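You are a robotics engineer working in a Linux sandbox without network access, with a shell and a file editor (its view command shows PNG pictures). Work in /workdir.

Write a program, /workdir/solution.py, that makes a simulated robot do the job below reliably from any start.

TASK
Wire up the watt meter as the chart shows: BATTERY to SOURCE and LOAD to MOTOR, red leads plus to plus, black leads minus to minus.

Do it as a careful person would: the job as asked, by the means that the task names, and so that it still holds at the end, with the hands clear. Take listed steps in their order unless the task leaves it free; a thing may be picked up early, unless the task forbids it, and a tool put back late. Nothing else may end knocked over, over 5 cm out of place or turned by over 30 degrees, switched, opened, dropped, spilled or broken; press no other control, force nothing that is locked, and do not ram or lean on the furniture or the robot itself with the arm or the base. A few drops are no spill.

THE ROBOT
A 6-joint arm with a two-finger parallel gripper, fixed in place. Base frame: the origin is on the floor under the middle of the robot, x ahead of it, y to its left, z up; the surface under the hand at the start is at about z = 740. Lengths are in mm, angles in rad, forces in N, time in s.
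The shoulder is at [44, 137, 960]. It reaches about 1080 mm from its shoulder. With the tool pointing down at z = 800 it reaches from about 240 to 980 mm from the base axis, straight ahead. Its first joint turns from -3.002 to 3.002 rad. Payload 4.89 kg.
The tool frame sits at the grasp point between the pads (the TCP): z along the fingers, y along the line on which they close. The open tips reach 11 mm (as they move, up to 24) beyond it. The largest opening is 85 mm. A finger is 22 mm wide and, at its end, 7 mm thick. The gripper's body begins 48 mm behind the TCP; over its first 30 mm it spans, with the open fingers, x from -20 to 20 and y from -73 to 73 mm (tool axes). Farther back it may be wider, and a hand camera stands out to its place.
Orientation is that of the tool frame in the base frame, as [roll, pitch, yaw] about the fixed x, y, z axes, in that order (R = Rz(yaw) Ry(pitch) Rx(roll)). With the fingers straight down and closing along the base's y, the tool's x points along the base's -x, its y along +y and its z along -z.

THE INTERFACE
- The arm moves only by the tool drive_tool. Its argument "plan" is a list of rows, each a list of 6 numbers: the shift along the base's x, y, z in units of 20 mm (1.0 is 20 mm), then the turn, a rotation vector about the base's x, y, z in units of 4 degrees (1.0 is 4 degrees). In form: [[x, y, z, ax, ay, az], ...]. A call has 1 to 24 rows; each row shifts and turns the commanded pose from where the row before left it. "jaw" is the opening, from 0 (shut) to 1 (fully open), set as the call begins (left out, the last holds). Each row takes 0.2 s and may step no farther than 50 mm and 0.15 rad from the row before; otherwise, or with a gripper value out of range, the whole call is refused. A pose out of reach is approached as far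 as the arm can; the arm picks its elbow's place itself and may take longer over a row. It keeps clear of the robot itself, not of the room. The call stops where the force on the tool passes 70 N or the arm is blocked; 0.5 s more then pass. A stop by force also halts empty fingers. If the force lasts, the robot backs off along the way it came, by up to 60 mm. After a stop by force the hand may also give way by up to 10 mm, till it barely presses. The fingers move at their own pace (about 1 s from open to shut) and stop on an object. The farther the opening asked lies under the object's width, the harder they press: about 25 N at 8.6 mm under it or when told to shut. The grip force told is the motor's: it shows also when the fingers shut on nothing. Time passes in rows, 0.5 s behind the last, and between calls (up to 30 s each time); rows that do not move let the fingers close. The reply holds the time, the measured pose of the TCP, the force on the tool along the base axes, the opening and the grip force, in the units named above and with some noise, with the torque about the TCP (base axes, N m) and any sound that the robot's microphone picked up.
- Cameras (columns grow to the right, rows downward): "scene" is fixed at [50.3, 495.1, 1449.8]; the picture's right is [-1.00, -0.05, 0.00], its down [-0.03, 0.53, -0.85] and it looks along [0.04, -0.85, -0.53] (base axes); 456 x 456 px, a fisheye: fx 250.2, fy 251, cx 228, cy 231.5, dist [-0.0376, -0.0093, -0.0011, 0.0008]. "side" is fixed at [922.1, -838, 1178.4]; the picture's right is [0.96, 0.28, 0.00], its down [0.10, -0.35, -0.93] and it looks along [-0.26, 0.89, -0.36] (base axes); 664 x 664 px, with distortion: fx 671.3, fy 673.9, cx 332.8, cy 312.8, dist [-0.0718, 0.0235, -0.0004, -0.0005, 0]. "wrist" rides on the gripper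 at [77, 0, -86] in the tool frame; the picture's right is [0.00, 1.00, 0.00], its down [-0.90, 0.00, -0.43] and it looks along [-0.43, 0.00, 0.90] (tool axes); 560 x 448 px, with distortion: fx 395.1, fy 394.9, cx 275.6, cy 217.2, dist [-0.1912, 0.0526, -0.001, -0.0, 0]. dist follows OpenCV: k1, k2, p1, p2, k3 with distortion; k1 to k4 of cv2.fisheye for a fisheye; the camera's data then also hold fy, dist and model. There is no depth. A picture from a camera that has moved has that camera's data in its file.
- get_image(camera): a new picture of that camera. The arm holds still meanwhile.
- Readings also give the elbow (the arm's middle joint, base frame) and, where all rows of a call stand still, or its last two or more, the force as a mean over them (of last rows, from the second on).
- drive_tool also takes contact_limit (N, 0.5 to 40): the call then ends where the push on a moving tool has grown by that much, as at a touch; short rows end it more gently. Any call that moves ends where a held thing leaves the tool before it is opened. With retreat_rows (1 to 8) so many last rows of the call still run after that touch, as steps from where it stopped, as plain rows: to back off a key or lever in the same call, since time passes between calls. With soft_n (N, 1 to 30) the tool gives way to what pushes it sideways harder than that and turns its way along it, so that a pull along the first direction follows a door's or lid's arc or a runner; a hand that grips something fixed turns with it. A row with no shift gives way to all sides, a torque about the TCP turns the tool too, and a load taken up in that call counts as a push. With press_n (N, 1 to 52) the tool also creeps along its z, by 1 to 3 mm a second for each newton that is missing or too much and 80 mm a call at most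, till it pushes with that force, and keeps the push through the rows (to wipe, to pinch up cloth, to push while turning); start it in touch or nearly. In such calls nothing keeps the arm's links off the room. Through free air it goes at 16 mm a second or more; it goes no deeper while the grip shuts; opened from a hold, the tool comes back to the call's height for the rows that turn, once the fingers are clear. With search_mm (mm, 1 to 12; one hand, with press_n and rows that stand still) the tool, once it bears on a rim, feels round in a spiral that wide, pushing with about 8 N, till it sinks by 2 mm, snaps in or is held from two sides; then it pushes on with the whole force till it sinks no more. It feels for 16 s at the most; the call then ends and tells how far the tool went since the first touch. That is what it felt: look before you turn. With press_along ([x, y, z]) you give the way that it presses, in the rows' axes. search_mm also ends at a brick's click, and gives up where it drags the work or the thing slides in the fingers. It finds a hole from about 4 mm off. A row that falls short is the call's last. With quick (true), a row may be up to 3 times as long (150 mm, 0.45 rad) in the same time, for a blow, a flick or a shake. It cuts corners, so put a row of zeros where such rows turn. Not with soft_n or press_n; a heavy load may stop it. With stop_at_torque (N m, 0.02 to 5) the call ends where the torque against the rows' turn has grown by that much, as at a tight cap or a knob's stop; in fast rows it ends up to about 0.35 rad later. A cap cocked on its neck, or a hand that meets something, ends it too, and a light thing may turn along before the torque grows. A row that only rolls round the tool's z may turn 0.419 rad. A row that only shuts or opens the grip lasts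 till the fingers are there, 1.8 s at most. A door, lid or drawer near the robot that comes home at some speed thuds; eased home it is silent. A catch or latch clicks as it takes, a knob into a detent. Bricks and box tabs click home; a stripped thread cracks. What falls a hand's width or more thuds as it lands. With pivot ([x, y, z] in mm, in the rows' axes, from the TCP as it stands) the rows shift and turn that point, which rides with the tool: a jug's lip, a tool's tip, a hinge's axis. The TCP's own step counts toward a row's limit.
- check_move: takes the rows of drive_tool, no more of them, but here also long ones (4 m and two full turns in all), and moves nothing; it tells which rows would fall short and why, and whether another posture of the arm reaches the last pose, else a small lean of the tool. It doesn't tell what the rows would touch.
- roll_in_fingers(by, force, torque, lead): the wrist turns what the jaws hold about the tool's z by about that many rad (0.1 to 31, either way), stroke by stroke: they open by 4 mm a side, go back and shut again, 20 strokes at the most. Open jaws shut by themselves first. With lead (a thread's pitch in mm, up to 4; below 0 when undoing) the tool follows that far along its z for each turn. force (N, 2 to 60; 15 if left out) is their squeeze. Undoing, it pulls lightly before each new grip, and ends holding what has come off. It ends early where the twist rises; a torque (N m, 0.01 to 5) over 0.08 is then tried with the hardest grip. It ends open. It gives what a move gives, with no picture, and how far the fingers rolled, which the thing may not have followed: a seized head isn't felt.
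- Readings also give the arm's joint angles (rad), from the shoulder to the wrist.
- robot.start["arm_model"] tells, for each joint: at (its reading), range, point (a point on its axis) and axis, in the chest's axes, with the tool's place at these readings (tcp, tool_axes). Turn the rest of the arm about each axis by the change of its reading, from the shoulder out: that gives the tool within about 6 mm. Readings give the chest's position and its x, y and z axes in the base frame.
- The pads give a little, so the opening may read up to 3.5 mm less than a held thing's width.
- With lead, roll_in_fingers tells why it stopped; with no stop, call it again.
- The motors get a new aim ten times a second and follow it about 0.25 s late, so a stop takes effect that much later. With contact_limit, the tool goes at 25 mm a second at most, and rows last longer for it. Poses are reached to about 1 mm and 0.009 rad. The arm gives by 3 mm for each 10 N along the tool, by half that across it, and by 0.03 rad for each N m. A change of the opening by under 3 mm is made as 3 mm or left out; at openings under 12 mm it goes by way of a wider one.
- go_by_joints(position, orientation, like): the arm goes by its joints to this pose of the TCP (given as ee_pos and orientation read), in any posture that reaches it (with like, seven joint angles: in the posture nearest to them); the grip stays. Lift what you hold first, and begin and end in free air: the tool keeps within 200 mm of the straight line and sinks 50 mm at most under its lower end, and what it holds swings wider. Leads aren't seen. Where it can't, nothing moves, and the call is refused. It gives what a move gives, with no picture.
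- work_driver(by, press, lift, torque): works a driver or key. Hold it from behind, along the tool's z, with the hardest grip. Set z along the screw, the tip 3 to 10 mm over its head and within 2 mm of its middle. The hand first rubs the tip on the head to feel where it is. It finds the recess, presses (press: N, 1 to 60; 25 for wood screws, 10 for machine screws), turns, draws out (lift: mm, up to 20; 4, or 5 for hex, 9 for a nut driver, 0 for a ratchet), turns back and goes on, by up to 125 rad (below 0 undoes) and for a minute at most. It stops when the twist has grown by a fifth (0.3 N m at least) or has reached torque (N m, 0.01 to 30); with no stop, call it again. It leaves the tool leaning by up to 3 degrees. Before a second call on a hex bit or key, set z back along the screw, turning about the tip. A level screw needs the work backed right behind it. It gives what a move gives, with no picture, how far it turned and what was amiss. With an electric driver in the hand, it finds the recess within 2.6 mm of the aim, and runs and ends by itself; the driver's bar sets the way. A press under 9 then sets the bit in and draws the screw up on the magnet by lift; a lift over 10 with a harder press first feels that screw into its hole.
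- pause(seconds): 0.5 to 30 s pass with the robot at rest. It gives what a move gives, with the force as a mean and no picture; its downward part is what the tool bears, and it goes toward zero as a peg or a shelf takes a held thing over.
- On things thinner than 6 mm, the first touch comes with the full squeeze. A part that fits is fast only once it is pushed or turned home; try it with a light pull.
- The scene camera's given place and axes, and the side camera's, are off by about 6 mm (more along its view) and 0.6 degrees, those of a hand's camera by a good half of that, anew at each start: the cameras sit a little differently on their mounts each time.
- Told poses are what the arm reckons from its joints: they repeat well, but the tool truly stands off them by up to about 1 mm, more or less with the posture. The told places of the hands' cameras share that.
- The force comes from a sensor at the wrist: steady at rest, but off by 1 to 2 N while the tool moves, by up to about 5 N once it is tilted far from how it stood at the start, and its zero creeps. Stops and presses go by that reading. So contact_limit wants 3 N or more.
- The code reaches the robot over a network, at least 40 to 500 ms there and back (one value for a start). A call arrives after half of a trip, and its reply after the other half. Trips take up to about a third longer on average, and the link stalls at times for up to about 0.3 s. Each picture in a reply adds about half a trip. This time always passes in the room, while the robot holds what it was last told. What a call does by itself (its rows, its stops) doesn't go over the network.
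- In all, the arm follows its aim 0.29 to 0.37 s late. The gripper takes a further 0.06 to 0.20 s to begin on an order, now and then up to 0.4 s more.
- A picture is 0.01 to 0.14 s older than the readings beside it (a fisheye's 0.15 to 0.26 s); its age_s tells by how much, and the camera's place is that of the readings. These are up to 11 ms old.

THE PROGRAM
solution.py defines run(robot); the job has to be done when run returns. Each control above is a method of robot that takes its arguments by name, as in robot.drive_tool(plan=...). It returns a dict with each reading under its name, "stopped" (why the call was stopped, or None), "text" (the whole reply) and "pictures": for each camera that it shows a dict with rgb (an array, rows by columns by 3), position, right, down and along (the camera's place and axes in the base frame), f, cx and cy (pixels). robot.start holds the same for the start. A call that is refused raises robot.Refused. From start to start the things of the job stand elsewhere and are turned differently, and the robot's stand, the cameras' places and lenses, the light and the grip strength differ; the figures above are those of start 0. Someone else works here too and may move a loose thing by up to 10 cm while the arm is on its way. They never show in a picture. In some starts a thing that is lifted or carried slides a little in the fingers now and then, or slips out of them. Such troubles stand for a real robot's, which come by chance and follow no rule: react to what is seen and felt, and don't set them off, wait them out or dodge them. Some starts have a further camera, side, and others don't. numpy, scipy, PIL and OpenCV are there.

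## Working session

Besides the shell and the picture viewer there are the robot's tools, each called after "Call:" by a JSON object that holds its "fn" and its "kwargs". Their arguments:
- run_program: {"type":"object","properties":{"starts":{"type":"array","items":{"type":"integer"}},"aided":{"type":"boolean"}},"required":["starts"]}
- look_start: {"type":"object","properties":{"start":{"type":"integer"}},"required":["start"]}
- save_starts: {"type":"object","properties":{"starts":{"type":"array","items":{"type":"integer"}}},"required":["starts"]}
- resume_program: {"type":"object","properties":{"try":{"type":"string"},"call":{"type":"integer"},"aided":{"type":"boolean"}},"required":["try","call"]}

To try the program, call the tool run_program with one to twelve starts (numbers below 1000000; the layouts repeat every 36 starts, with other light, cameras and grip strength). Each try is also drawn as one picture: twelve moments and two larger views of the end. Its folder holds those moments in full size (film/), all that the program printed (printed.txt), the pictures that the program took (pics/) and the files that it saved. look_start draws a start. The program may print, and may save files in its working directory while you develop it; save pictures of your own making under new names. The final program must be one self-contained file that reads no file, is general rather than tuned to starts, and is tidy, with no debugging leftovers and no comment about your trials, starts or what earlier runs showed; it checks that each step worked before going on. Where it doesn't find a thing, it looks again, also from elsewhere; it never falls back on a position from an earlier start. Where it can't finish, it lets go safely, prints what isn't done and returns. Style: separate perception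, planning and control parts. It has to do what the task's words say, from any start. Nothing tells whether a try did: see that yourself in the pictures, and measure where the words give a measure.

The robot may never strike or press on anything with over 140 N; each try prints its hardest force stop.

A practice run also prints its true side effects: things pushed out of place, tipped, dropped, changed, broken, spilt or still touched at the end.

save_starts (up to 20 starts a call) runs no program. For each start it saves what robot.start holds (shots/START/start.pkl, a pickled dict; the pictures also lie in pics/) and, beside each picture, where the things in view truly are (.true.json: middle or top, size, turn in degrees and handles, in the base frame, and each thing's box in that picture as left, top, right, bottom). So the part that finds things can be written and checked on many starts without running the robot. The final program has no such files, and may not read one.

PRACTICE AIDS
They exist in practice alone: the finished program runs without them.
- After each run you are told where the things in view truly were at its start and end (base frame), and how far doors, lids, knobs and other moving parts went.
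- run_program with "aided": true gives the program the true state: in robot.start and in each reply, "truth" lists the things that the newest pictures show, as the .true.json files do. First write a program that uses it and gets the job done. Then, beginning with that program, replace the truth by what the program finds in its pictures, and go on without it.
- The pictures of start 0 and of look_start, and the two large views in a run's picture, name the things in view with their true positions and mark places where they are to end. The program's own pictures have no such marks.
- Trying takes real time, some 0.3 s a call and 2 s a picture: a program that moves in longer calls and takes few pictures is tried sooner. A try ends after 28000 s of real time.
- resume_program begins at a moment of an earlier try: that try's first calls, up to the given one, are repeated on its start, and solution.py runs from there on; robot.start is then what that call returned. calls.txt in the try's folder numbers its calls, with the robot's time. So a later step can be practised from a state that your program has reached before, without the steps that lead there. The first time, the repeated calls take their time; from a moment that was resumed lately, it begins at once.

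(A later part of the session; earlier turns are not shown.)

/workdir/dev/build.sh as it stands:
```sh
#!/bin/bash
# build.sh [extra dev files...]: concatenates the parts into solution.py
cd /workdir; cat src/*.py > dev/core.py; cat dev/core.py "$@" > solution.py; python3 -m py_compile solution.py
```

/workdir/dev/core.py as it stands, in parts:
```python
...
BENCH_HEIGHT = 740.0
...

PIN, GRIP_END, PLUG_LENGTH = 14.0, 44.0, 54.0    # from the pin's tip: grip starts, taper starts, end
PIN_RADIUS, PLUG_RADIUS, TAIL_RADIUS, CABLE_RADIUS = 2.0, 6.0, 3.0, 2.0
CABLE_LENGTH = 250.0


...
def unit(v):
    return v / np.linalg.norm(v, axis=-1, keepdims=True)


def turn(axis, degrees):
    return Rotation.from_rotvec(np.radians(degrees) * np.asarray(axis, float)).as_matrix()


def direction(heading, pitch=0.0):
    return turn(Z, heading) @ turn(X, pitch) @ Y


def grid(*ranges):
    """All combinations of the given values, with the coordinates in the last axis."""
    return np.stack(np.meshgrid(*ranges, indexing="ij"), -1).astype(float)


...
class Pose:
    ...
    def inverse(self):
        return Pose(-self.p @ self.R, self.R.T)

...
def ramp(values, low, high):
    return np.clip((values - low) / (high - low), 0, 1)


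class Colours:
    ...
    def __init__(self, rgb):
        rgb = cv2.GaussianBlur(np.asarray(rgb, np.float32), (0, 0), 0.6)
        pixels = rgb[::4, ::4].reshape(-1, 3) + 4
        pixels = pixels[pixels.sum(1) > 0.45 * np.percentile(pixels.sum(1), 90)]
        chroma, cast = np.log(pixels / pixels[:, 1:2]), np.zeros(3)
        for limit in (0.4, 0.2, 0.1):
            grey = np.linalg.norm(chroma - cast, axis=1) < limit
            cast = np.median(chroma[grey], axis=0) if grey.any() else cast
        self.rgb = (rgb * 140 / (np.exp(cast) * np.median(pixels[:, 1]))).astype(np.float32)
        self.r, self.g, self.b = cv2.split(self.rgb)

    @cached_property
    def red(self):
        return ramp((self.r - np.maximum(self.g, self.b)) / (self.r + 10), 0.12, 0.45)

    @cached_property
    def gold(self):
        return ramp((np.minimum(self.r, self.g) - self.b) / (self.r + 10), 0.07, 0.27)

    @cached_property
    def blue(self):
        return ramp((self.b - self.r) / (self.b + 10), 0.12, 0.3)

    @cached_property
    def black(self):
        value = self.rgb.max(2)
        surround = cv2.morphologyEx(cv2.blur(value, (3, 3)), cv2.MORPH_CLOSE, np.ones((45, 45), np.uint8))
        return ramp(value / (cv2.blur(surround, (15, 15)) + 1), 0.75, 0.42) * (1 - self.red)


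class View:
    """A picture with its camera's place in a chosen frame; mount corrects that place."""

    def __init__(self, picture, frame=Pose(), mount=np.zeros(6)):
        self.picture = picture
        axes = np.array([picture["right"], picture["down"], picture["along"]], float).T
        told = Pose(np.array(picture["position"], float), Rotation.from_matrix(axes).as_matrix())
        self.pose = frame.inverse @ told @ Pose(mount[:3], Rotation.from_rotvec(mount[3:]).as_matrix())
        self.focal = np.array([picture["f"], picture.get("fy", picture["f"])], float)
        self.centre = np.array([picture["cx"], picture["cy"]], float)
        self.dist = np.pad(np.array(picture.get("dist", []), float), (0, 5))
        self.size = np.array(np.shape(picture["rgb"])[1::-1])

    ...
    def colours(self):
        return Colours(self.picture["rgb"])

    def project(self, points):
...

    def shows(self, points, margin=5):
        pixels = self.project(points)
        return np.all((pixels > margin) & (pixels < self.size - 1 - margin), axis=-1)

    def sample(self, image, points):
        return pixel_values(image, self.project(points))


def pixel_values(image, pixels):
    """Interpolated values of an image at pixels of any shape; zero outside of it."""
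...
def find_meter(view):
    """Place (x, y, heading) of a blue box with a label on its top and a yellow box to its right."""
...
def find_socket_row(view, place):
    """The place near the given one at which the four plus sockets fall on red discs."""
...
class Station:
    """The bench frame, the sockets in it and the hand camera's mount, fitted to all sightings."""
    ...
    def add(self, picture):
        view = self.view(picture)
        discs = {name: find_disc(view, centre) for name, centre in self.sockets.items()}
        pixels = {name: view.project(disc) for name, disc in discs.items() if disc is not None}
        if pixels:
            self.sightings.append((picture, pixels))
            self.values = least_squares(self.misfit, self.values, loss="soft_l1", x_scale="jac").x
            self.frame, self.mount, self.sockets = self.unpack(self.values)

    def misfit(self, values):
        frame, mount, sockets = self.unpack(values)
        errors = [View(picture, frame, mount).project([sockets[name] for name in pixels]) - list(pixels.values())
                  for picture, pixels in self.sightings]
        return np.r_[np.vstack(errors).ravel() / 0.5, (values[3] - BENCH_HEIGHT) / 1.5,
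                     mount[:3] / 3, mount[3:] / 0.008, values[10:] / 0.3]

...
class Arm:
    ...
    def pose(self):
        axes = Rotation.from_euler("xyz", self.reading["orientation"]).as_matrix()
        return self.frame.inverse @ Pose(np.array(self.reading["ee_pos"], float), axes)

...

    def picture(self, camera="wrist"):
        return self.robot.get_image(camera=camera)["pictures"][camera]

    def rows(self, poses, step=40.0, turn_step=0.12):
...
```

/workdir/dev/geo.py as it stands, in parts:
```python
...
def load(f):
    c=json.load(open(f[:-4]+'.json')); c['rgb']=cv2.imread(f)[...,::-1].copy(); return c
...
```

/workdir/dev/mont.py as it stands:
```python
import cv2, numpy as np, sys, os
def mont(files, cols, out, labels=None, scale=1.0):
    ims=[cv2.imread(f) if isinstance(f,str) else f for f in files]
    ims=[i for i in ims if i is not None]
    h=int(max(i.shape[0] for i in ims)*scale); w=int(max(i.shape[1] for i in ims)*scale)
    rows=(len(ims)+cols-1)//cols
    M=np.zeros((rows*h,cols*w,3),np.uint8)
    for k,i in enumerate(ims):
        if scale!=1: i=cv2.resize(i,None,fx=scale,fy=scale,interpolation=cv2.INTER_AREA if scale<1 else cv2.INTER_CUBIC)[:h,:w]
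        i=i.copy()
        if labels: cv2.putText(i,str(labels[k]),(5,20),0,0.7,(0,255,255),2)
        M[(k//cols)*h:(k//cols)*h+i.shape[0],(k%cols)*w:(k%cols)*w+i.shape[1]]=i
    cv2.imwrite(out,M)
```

View /workdir/view/a.png

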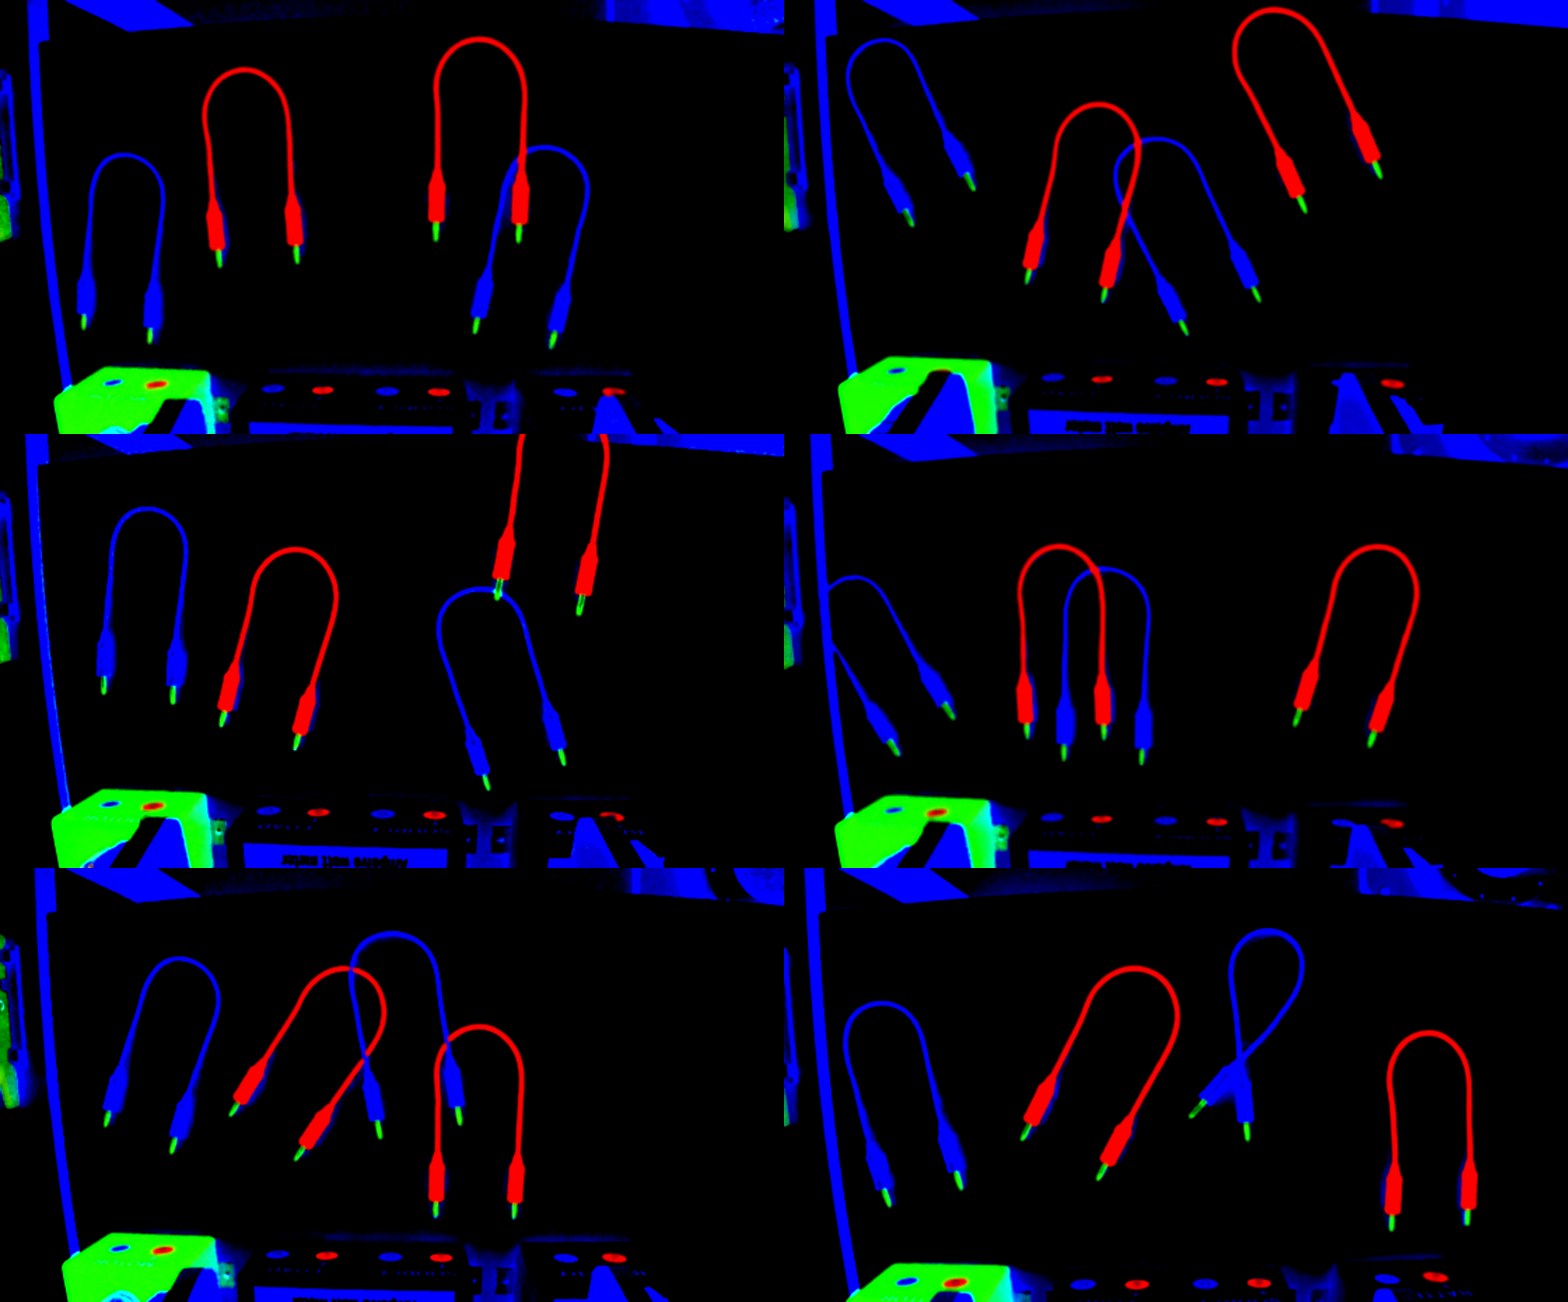

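```bash
cd /workdir && python3 - <<'E'
s=open('src/00_head.py').read()
s=s.replace('''PIN, GRIP_END, PLUG_LENGTH = 14.0, 44.0, 54.0    # from the pin's tip: grip starts, taper starts, end
PIN_RADIUS, PLUG_RADIUS, TAIL_RADIUS, CABLE_RADIUS = 2.0, 6.0, 3.0, 2.0
CABLE_LENGTH = 250.0
''','''PIN, MIDDLE, PLUG_LENGTH = 16.0, 31.0, 54.0      # from the pin's tip: grip's front, its middle, the tail
PLUG_RADIUS, CABLE_RADIUS = 6.0, 2.0
PLUG_PROFILE = [(0, 1.5), (3, 2), (PIN - 0.1, 2), (PIN, 6), (43, 6), (46.5, 3.7), (PLUG_LENGTH, 2.6)]
CABLE_LENGTH = 250.0
''')
s=s.replace('''    return turn(Z, heading) @ turn(X, pitch) @ Y
''','''    heading, pitch = np.broadcast_arrays(np.radians(heading), np.radians(pitch))
    return np.stack([-np.sin(heading) * np.cos(pitch), np.cos(heading) * np.cos(pitch), np.sin(pitch)], -1)


def angles_of(axis):
    """Heading and pitch of a unit vector."""
    return np.degrees([np.arctan2(-axis[0], axis[1]), np.arcsin(axis[2])])


def corners(box):
    return grid(*zip(*box)).reshape(-1, 3)
''')
s=s.rstrip('\n')+'''


def finger_length(opening):
    """How far the finger tips reach beyond the TCP."""
    return np.sqrt(57.0 ** 2 - (opening / 2 - 5.5) ** 2) - 32.7


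def hand_boxes(opening):
    """The two fingers, from tip to knuckle, as boxes in the tool frame."""
    inner, tip = opening / 2, finger_length(opening)
    finger = [((-11, inner, tip - 18), (11, inner + 7, tip)),
              ((-11, inner, tip - 38), (11, inner + 12, tip - 18)),
              ((-18, inner, tip - 56), (18, inner + 22, tip - 42))]
    return [np.sort(np.multiply(box, (1, side, 1)), axis=0) for side in (-1, 1) for box in finger]


'''
open('src/00_head.py','w').write(s)
s=open('src/10_view.py').read()
s=s.replace('''        self.picture = picture
''','''        self.picture, self.frame = picture, frame
''')
s=s.replace('''    def shows(self, points, margin=5):
        pixels = self.project(points)
        return np.all((pixels > margin) & (pixels < self.size - 1 - margin), axis=-1)
''','''    @cached_property
    def unhidden(self):
        mask = np.zeros(self.size[::-1], np.float32)
        mask[3:-3, 3:-3] = 1
        for box in self.picture.get("fingers", []):
            outline = cv2.convexHull(self.project(self.frame.inverse @ box).round().astype(np.int32))
            cv2.fillConvexPoly(mask, outline, 0)
            cv2.polylines(mask, [outline], True, 0, 4)
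        return mask

    def shows(self, points):
        return self.sample(self.unhidden, points) > 0.5
''')
s=s.replace('''        self.rgb = (rgb * 140''','''        self.rgb = (rgb * 140''').replace('''    @cached_property
    def red(self):''','''    def __getitem__(self, colour):
        return getattr(self, colour)

    @cached_property
    def red(self):''')
open('src/10_view.py','w').write(s)
s=open('src/20_station.py').read()
s=s.replace("ravel() / 0.5, (values[3] - BENCH_HEIGHT) / 1.5","ravel() / 0.7, (values[3] - BENCH_HEIGHT) / 0.3").replace('self.values, loss="soft_l1", x_scale="jac"','self.values, loss="soft_l1", f_scale=2, x_scale="jac"')
open('src/20_station.py','w').write(s)
s=open('src/50_arm.py').read()
s=s.replace('''    def picture(self, camera="wrist"):
        return self.robot.get_image(camera=camera)["pictures"][camera]
''','''    def picture(self):
        """A picture of the hand camera, with the corners of the fingers that it shows."""
        fingers = [self.frame @ self.pose @ corners(box) for box in hand_boxes(self.opening)]
        return dict(self.robot.get_image(camera="wrist")["pictures"]["wrist"], fingers=fingers)
''')
open('src/50_arm.py','w').write(s)
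E
cat > src/30_plugs.py <<'E'
# ======================================================================================
# Perception: plugs
# ======================================================================================

def plug_radius(along):
    return np.interp(along, *zip(*PLUG_PROFILE))


def outline_marks():
    """Marks on a plug's outline: distance from the tip, to the side, towards the rim; outward normal."""
    marks = [(0.3, 0, 0, -1, 0)] * 2
    for side in (-1, 1):
        marks += [(along, side * plug_radius(along), 0, 0, side) for along in (3, 5, 7, 9, 19, 24, 29, 34, 39, 42, 49, 53)]
        marks += [(44.8, side * plug_radius(44.8), 0, 0.55, side * 0.84), (PIN, side * 4, 3.8, -1, 0)] * 2
    return np.array(marks, float)


OUTLINE = outline_marks()
ON_PIN = OUTLINE[:, 0] < PIN


@dataclass(eq=False)
class Plug:
    """A plug's state is its grip's middle, its heading and its pitch; or many states, row by row."""
    colour: str
    state: np.ndarray
    socket: str = None

    @classmethod
    def pointing(cls, colour, tip, axis, socket=None):
        return cls(colour, np.r_[tip - MIDDLE * axis, angles_of(axis)], socket)

    @property
    def middle(self):
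        return self.state[..., :3]

    @property
    def axis(self):
        return direction(self.state[..., 3], self.state[..., 4])

    @property
    def tip(self):
        return self.at(0)

    def at(self, along):
        return self.middle + np.multiply.outer(MIDDLE - np.asarray(along), self.axis)

    def seen_from(self, pose):
        """The same plug in the frame of this pose."""
        return Plug.pointing(self.colour, pose.inverse @ self.tip, self.axis @ pose.R)

    def varied(self, changes):
        """Shifted to the side, ahead and up, then turned in heading and pitch."""
        return Plug(self.colour, self.state + np.c_[changes[:, :3] @ turn(Z, self.state[3]).T, changes[:, 3:]])

    def match(self, views, band):
        """Contrast across the outline of the body and of the pin, 1 at best, for rows of states."""
        middle, axis = self.middle[:, None], self.axis[:, None]
        along, across, rim, back, out = OUTLINE.T[..., None]
        contrast, count = 0, 0
        for view in views:
            ray = unit(middle - view.pose.p)
            side = unit(np.cross(axis, ray))
            rim_side = np.cross(axis, side) * np.sign((axis * ray).sum(-1, keepdims=True))
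            edge = middle + (MIDDLE - along) * axis + across * side + rim * rim_side
            normal = out * side - back * axis
            pixels = view.project(np.stack([edge - np.minimum(band, plug_radius(along)) * normal, edge + band * normal]))
            shown = pixel_values(view.unhidden, pixels[1]) > 0.5
            inside, outside = np.where(ON_PIN, pixel_values(view.colours.gold, pixels),
                                       pixel_values(view.colours[self.colour], pixels))
            contrast, count = contrast + shown * (inside - outside), count + shown
        return [contrast[:, part].sum(1) / (count[:, part].sum(1) + 1) for part in (~ON_PIN, ON_PIN)]

    def quality(self, views):
        return np.ravel(Plug(self.colour, self.state[None]).match(views, 2.0))

    def fitted(self, views, leeway=(15, 15, 15, 40, 30), sizes=(3, 3, 2, 2, 1, 1, 1, 0.5, 0.5, 0.25, 0.25)):
        """The state near this one that fits the views best; leeway weighs each kind of change."""
        steps = grid(*[(0, -1, 1)] * 5).reshape(-1, 5) * (1, 1, 1, 2.5, 2.5)
        change = np.zeros(5)
        for size in sizes:
            changes = change + size * steps
            body, pin = self.varied(changes).match(views, max(size, 1.0))
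            reluctance = 0.03 * ((changes / leeway) ** 2).sum(1)
            change = changes[np.argmax(body + (0 if self.socket else 0.6 * pin) - reluctance)]
        return Plug(self.colour, self.varied(change[None]).state[0], self.socket)

    def overlaps(self, other):
        return np.linalg.norm(self.at([8, 25]) - other.at([8, 25]), axis=1).min() < 7


def plug_guesses(view, colour):
    """Plugs that seem to lie on the bench in this view: a thick stroke with gold at its end."""
    spots = grid(range(-420, 330, 3), range(-360, -5, 3), [PLUG_RADIUS]).reshape(-1, 3)
    thick = cv2.erode(view.colours[colour], cv2.getStructuringElement(cv2.MORPH_ELLIPSE, (7, 7)))
    spots = spots[view.sample(thick, spots) > 0.5]
    states = np.c_[spots, np.zeros((len(spots), 2))][:, None] + np.arange(-180, 180, 8)[:, None] * np.eye(5)[3]
    states = states[view.sample(view.colours.gold, Plug(colour, states).at(7)) > 0.3]
    body, pin = Plug(colour, states).match([view], 2.5)
    score, guesses = np.minimum(body, 2.5 * pin) + body + pin, []
    for index in np.argsort(-score)[:np.sum((body > 0.3) & (pin > 0.1))]:
        guess = Plug(colour, states[index])
        if not any(guess.overlaps(other) for other in guesses):
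            guesses.append(guess)
    return guesses


def find_loose_plugs(views, colour, most):
    found = []
    for guess in itertools.chain.from_iterable(plug_guesses(view, colour) for view in views):
        if not any(guess.overlaps(plug) for _, plug in found):
            plug = guess.fitted(views)
            body, pin = plug.quality(views)
            if body > 0.35 and pin > 0.15:
                found.append((body + pin, plug))
    plugs = []
    for _, plug in sorted(found, key=lambda entry: -entry[0]):
        if not any(plug.overlaps(other) for other in plugs):
            plugs.append(plug)
    return plugs[:most]


E
dev/build.sh; cat > dev/t10.py <<'E'
import sys,pickle,time,glob; sys.path.insert(0,'dev')
from core import *
from geo import load
np.set_printoptions(suppress=True,precision=2,linewidth=200)
E=[]
for d in ['runs/008_start0']+sorted(glob.glob('runs/009*')):
    D=pickle.load(open(d+'/survey.pkl','rb'))
    try: st=pickle.load(open(d+'/st.pkl','rb'))
    except Exception:
        P=[load(f) for f in sorted(glob.glob(d+'/pics/*wrist.png'))][1:-3]
        st=Station(find_socket_row(View(P[0]),find_meter(View(P[0]))))
        for p in P: st.add(p)
        st.sightings=[]; pickle.dump(st,open(d+'/st.pkl','wb'))
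    V=[st.view(p) for p in D['pics']]
    T=np.array([st.frame.inverse@t['centre'] for t in D['truth'][1] if 'plug' in t['name']])
    t=time.time(); out=[]
    for c in ('red','black'):
        for p in find_loose_plugs(V,c,9):
            e=p.at(27)-T; e=e[np.linalg.norm(e,axis=1).argmin()]@turn(Z,p.state[3])
            out.append(np.r_[c=='red',e,p.state[4],p.quality(V)])
    out=np.array(out); E.append(out)
    print(d[-7:],round(st.values[3],1),len(out),round(time.time()-t,1),'mean',out[:,1:5].mean(0),'maxabs',np.abs(out[:,1:5]).max(0),'minq',out[:,5:].min(0))
E=np.vstack(E)
for r in (0,1): print(r,E[E[:,0]==r].mean(0),E[E[:,0]==r].std(0))
E
python3 dev/t10.py
```

```text
_start0 740.1 10 0.8 mean [-10.32  -0.79  -0.66  -0.56] maxabs [173.54  49.99   2.27   6.25] minq [0.36 0.26]
start14 740.0 9 0.9 mean [ 9.95 -9.07 -0.44 -0.21] maxabs [83.06 59.22  1.64  3.12] minq [0.38 0.39]
start15 740.0 9 1.1 mean [21.9  -4.51 -0.46 -0.62] maxabs [206.67  33.36   3.1    2.5 ] minq [0.37 0.37]
start16 740.0 10 1.1 mean [15.01 10.14 -0.76 -0.88] maxabs [91.54 97.71  4.26 10.62] minq [0.43 0.24]
start19 740.0 9 1.0 mean [10.4  -0.36 -0.6   0.97] maxabs [96.5  20.4   2.35 11.88] minq [0.41 0.36]
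start20 740.0 9 0.9 mean [11.72 -8.04 -0.58 -0.97] maxabs [99.   56.96  1.22  1.88] minq [0.4 0.4]
start22 739.9 10 0.9 mean [17.81  4.54 -1.23  0.25] maxabs [96.86 31.29  5.35  5.  ] minq [0.38 0.29]
start24 740.0 9 0.8 mean [ 7.11  0.36 -0.61 -0.07] maxabs [69.85  6.84  1.78  5.  ] minq [0.38 0.38]
start28 740.0 9 0.8 mean [ 7.87  3.46 -0.95 -0.83] maxabs [87.31 27.99  1.55  5.62] minq [0.38 0.28]
start29 740.0 9 0.6 mean [10.72 -1.65 -0.46  0.97] maxabs [86.27  2.39  3.44 16.88] minq [0.4  0.34]
start30 740.0 9 1.0 mean [10.18 -2.43 -0.55  0.42] maxabs [98.88 16.15  1.92 10.  ] minq [0.38 0.27]
_start6 740.0 9 0.8 mean [12.1  -1.37 -1.05 -0.69] maxabs [98.8   2.88  2.32  6.88] minq [0.42 0.24]
_start8 740.1 9 0.7 mean [ 8.93 -6.19 -0.52  0.07] maxabs [84.41 39.07  1.33  6.88] minq [0.39 0.35]
0 [ 0.   18.37 -0.73 -1.02  0.67  0.7   0.71] [ 0.   48.62 19.95  1.32  3.86  0.18  0.23]
1 [ 1.   -0.5  -1.53 -0.25 -1.27  0.97  0.84] [0.   1.2  0.94 0.68 0.97 0.01 0.08]
```

```bash
cd /workdir && python3 - <<'E'
s=open('src/30_plugs.py').read()
s=s.replace("if body > 0.35 and pin > 0.15:","if body > 0.4 and pin > 0.15 and plug.tip[1] < 2:")
open('src/30_plugs.py','w').write(s)
E
for r in "0.75, 0.42" "0.85, 0.25" "0.65, 0.3" "0.55, 0.3"; do sed -i -E "s|(\(15, 15\)\) \+ 1\), )[0-9.]+, [0-9.]+\)|\1$r)|" src/10_view.py; dev/build.sh; echo $r; python3 dev/t10.py > /tmp/o; awk '{printf "%s ",$3}' /tmp/o; echo; tail -2 /tmp/o; done; cat /tmp/o
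```

```text
0.75, 0.42
9 8 8 9 9 8 9 8 8 8 8 9 8 0. 1. 
0 [ 0.    7.72 -0.88 -1.05  0.22  0.76  0.79] [ 0.   26.38  8.31  0.93  2.95  0.13  0.16]
1 [ 1.   -0.5  -1.53 -0.25 -1.27  0.97  0.84] [0.   1.2  0.94 0.68 0.97 0.01 0.08]
0.85, 0.25
8 8 8 8 8 8 8 8 8 8 8 8 8 0. 1. 
0 [ 0.   -0.36 -1.48 -0.71 -0.95  0.67  0.84] [0.   1.11 1.09 0.89 1.97 0.06 0.08]
1 [ 1.   -0.5  -1.53 -0.25 -1.27  0.97  0.84] [0.   1.2  0.94 0.68 0.97 0.01 0.08]
0.65, 0.3
8 8 8 8 8 8 8 8 9 8 8 8 8 0. 1. 
0 [ 0.    1.3  -0.76 -1.56  0.45  0.83  0.82] [ 0.   12.38  4.06  1.01  2.09  0.09  0.11]
1 [ 1.   -0.5  -1.53 -0.25 -1.27  0.97  0.84] [0.   1.2  0.94 0.68 0.97 0.01 0.08]
0.55, 0.3
7 8 8 8 8 8 7 8 8 8 6 8 8 0. 1. 
0 [ 0.   -0.36 -1.18 -1.56  0.39  0.86  0.83] [0.   1.18 1.05 0.7  1.8  0.06 0.09]
1 [ 1.   -0.5  -1.53 -0.25 -1.27  0.97  0.84] [0.   1.2  0.94 0.68 0.97 0.01 0.08]
_start0 740.1 7 0.5 mean [-1.73 -1.14 -0.57 -0.8 ] maxabs [2.31 1.85 1.4  5.  ] minq [0.68 0.83]
start14 740.0 8 0.6 mean [ 0.87 -2.67 -0.61 -1.02] maxabs [1.2  3.28 2.56 3.12] minq [0.81 0.84]
start15 740.0 8 0.7 mean [-1.27 -0.85 -0.26 -0.62] maxabs [1.67 1.75 1.9  1.88] minq [0.88 0.91]
start16 740.0 8 0.8 mean [-1.36 -1.37 -0.41 -0.16] maxabs [1.73 1.84 1.14 1.88] minq [0.82 0.76]
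start19 740.0 8 0.7 mean [-0.37 -2.88 -1.27 -0.55] maxabs [1.2  3.53 2.56 1.25] minq [0.77 0.68]
start20 740.0 8 0.6 mean [ 0.89 -1.79 -1.15  0.23] maxabs [1.53 2.35 2.33 2.5 ] minq [0.71 0.67]
start22 739.9 7 0.6 mean [-1.36 -1.21 -0.86 -0.98] maxabs [1.85 2.38 4.05 5.  ] minq [0.83 0.71]
start24 740.0 8 0.6 mean [-0.76 -0.34 -0.89 -0.86] maxabs [1.29 0.78 2.08 2.5 ] minq [0.83 0.86]
start28 740.0 8 0.7 mean [-2.03  0.49 -1.16  0.  ] maxabs [2.59 1.28 2.59 1.88] minq [0.83 0.86]
start29 740.0 8 0.5 mean [ 1.33 -1.58 -1.25 -0.39] maxabs [1.6  2.39 2.43 3.75] minq [0.84 0.82]
start30 740.0 6 0.4 mean [-1.04 -0.73 -0.65 -0.62] maxabs [1.27 1.25 1.69 2.5 ] minq [0.88 0.82]
_start6 740.0 8 0.6 mean [ 1.29 -1.57 -1.23 -0.23] maxabs [2.17 2.88 2.5  1.88] minq [0.8  0.73]
_start8 740.1 8 0.6 mean [-0.46 -1.89 -1.   -0.31] maxabs [0.82 2.33 1.57 5.  ] minq [0.79 0.57]
0 [ 0.   -0.36 -1.18 -1.56  0.39  0.86  0.83] [0.   1.18 1.05 0.7  1.8  0.06 0.09]
1 [ 1.   -0.5  -1.53 -0.25 -1.27  0.97  0.84] [0.   1.2  0.94 0.68 0.97 0.01 0.08]
```

```bash
cd /workdir && sed -i -E "s|(\(15, 15\)\) \+ 1\), )[0-9.]+, [0-9.]+\)|\10.85, 0.25)|" src/10_view.py && python3 - <<'E'
s=open('src/10_view.py').read()
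s=s.replace('''* (1 - self.red)

''','''* (1 - self.red)

    @cached_property
    def strokes(self):
        """Thin lines, for each colour of lead."""
        return {colour: ramp(self[colour] - cv2.GaussianBlur(self[colour], (0, 0), 4), 0.05, 0.6) for colour in COLOURS}

''',1)
open('src/10_view.py','w').write(s)
s=open('src/00_head.py').read()
s=s.replace('CABLE_LENGTH = 250.0\n','CABLE_LENGTH = 250.0\nCOLOURS = ("red", "black")\n')
open('src/00_head.py','w').write(s)
s=open('src/30_plugs.py').read()
s=s.replace('''    socket: str = None

''','''    socket: str = None
    cable: np.ndarray = None      # points along its half of the cable
    partner: "Plug" = None

''',1)
open('src/30_plugs.py','w').write(s)
E
cat > src/35_cables.py <<'E'
# ======================================================================================
# Perception: cables
# ======================================================================================

def stroke_at(views, colour, points):
    """How clearly the views that show the points have a thin line there."""
    total, count = 0.05, 0.25
    for view in views:
        pixels = view.project(points)
        shown = pixel_values(view.unhidden, pixels)
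        total, count = total + shown * pixel_values(view.colours.strokes[colour], pixels), count + shown
    return total / count


def trace_cable(views, plug, steps=16, beam=150):
    """The half of the cable that leaves this plug, by a beam search for a smooth line in space."""
    bends = grid(range(-32, 33, 4), range(-14, 15, 7)).reshape(-1, 2)
    step = CABLE_LENGTH / 2 / steps
    paths, angles, scores = plug.at([PLUG_LENGTH])[None], angles_of(-plug.axis)[None], np.zeros(1)
    for _ in range(steps):
        parent = np.repeat(np.arange(len(paths)), len(bends))
        bend = np.tile(bends, (len(paths), 1))
        start, angles = paths[parent, -1], angles[parent] + bend
        end = start + step * direction(*angles.T)
        angles[end[:, 2] < CABLE_RADIUS, 1] = 0
        end[:, 2] = np.maximum(end[:, 2], CABLE_RADIUS)
        scores = (scores[parent] + stroke_at(views, plug.colour, np.stack([(start + end) / 2, end])).mean(0)
                  - ((bend / (45, 40)) ** 2).sum(1) - end[:, 2] / 400)
        order = np.argsort(-scores)[:8 * beam]
        cells = np.c_[end[order] / (1.5, 1.5, 3), angles[order, 0] / 10].round()
        keep = order[np.sort(np.unique(cells, axis=0, return_index=True)[1])[:beam]]
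        paths, angles, scores = np.hstack([paths[parent[keep]], end[keep, None]]), angles[keep], scores[keep]
    return paths[0]


def pair_up(plugs):
    """Makes partners of those plugs of one colour whose half cables meet."""
    def gap(pair):
        one, other = (plug.cable for plug in pair)
        return np.linalg.norm(one[-1] - other[-1]) + 15 * (1 + unit(one[-1] - one[-3]) @ unit(other[-1] - other[-3]))

    pairs = sorted(itertools.combinations(plugs, 2), key=gap)
    if pairs and gap(pairs[0]) < 45:
        rest = [pair for pair in pairs if not set(pair) & set(pairs[0])]
        for one, other in pairs[:1] + rest[:1]:
            one.partner, other.partner = other, one


E
dev/build.sh; cat > dev/t11.py <<'E'
import sys,pickle,time,glob; sys.path.insert(0,'dev')
from core import *
from mont import mont
np.set_printoptions(suppress=True,precision=1,linewidth=200)
def draw(v,plugs):
    im=np.ascontiguousarray(v.picture['rgb'][...,::-1]); im=cv2.resize(im,None,fx=1,fy=1)
    for p in plugs:
        c=(0,255,255) if p.colour=='red' else (255,255,0)
        for q in (p.at([0,54]),p.cable):
            if q is not None: cv2.polylines(im,[(v.project(q)*16).astype(np.int32)],False,c,1,cv2.LINE_AA,4)
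        if p.partner: cv2.line(im,*[tuple(v.project(x.tip).astype(int)) for x in (p,p.partner)],(0,255,0),1)
    return im
if __name__=='__main__':
  ims=[]
  for d in ['runs/008_start0']+sorted(glob.glob('runs/009*')):
    D=pickle.load(open(d+'/survey.pkl','rb')); st=pickle.load(open(d+'/st.pkl','rb'))
    V=[st.view(p) for p in D['pics']]; A=[]; t=time.time()
    for c in COLOURS:
        P=find_loose_plugs(V,c,4)
        for p in P: p.cable=trace_cable(V,p)
        pair_up(P); A+=P
    print(d[-7:],round(time.time()-t,1),np.array([(p.partner.cable[-1]-p.cable[-1])@unit(p.cable[-1]-p.cable[-2]) if p.partner else np.nan for p in A]),np.array([p.cable[:,2].max() for p in A]))
    ims.append(draw(V[1],A)[:290])
  mont(ims[:1]+ims[2:],3,'view/a.png')
E
python3 dev/t11.py
```

```text
_start0 1.1 [-24.4 -24.5 -24.4 -24.4 -20.1 -20.1 -18.2 -18.3] [ 6.7  6.5  5.5  6.2  5.5  4.5 16.1  5.2]
start14 1.1 [-23.8 -23.4 -23.8 -23.7 -19.7 -19.7 -19.6 -19.5] [6.8 7.4 6.1 6.  8.  6.8 6.  5.3]
start15 1.3 [-23.1 -23.2 -23.7 -23.8 -18.1 -18.2 -18.5 -18.6] [6.  6.  8.3 8.8 6.6 5.8 4.  5.5]
start16 1.3 [-23.7 -24.   16.2  -3.4 -19.6 -19.7 -19.8 -19.8] [6.2 6.6 6.  7.1 6.2 6.2 4.7 3. ]
start19 1.3 [-23.6  -4.3 -23.3  -3.6 -20.3 -20.3 -18.7 -18.7] [6.  6.  5.8 5.8 5.3 5.  6.3 7.5]
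start20 1.1 [-23.5 -23.4 -23.8 -23.7 -20.8 -20.7  -9.5 -22.3] [6.3 5.8 6.8 6.5 5.8 6.  6.5 6.8]
start22 1.2 [-23.1 -23.  -23.4 -23.4 -20.  -20.2 -22.  -21.7] [7.2 9.3 7.4 6.  6.8 5.8 2.  2. ]
start24 1.1 [-23.3 -24.4 -23.3 -23.8 -20.1 -20.  -20.  -19.9] [6.3 7.5 6.3 6.  6.8 5.5 4.8 5.2]
start28 1.2 [-23.6 -22.7 -22.6 -23.6 -19.  -19.1 -18.7 -18.6] [4.8 5.8 6.3 5.  5.3 6.7 6.3 4.2]
start29 1.0 [-23.  -23.4 -22.9 -23.7 -19.1 -20.5 -19.  -20.3] [8.3 5.8 7.  5.5 5.8 5.5 5.8 6. ]
start30 1.1 [-23.5 -23.5 -21.8 -22.2 -19.9 -19.9 -21.  -21.1] [7.3 7.1 6.8 6.1 6.  5.8 2.  6. ]
_start6 1.1 [-23.3 -23.6 -23.4 -23.2 -20.4 -20.4 -20.  -20.1] [4.5 6.  6.2 6.8 5.5 5.  9.3 9. ]
_start8 1.0 [-23.2 -23.7 -22.9 -23.1 -19.6 -19.4 -20.6 -20.5] [6.  6.5 5.5 7.4 5.8 7.4 7.5 7.3]
```

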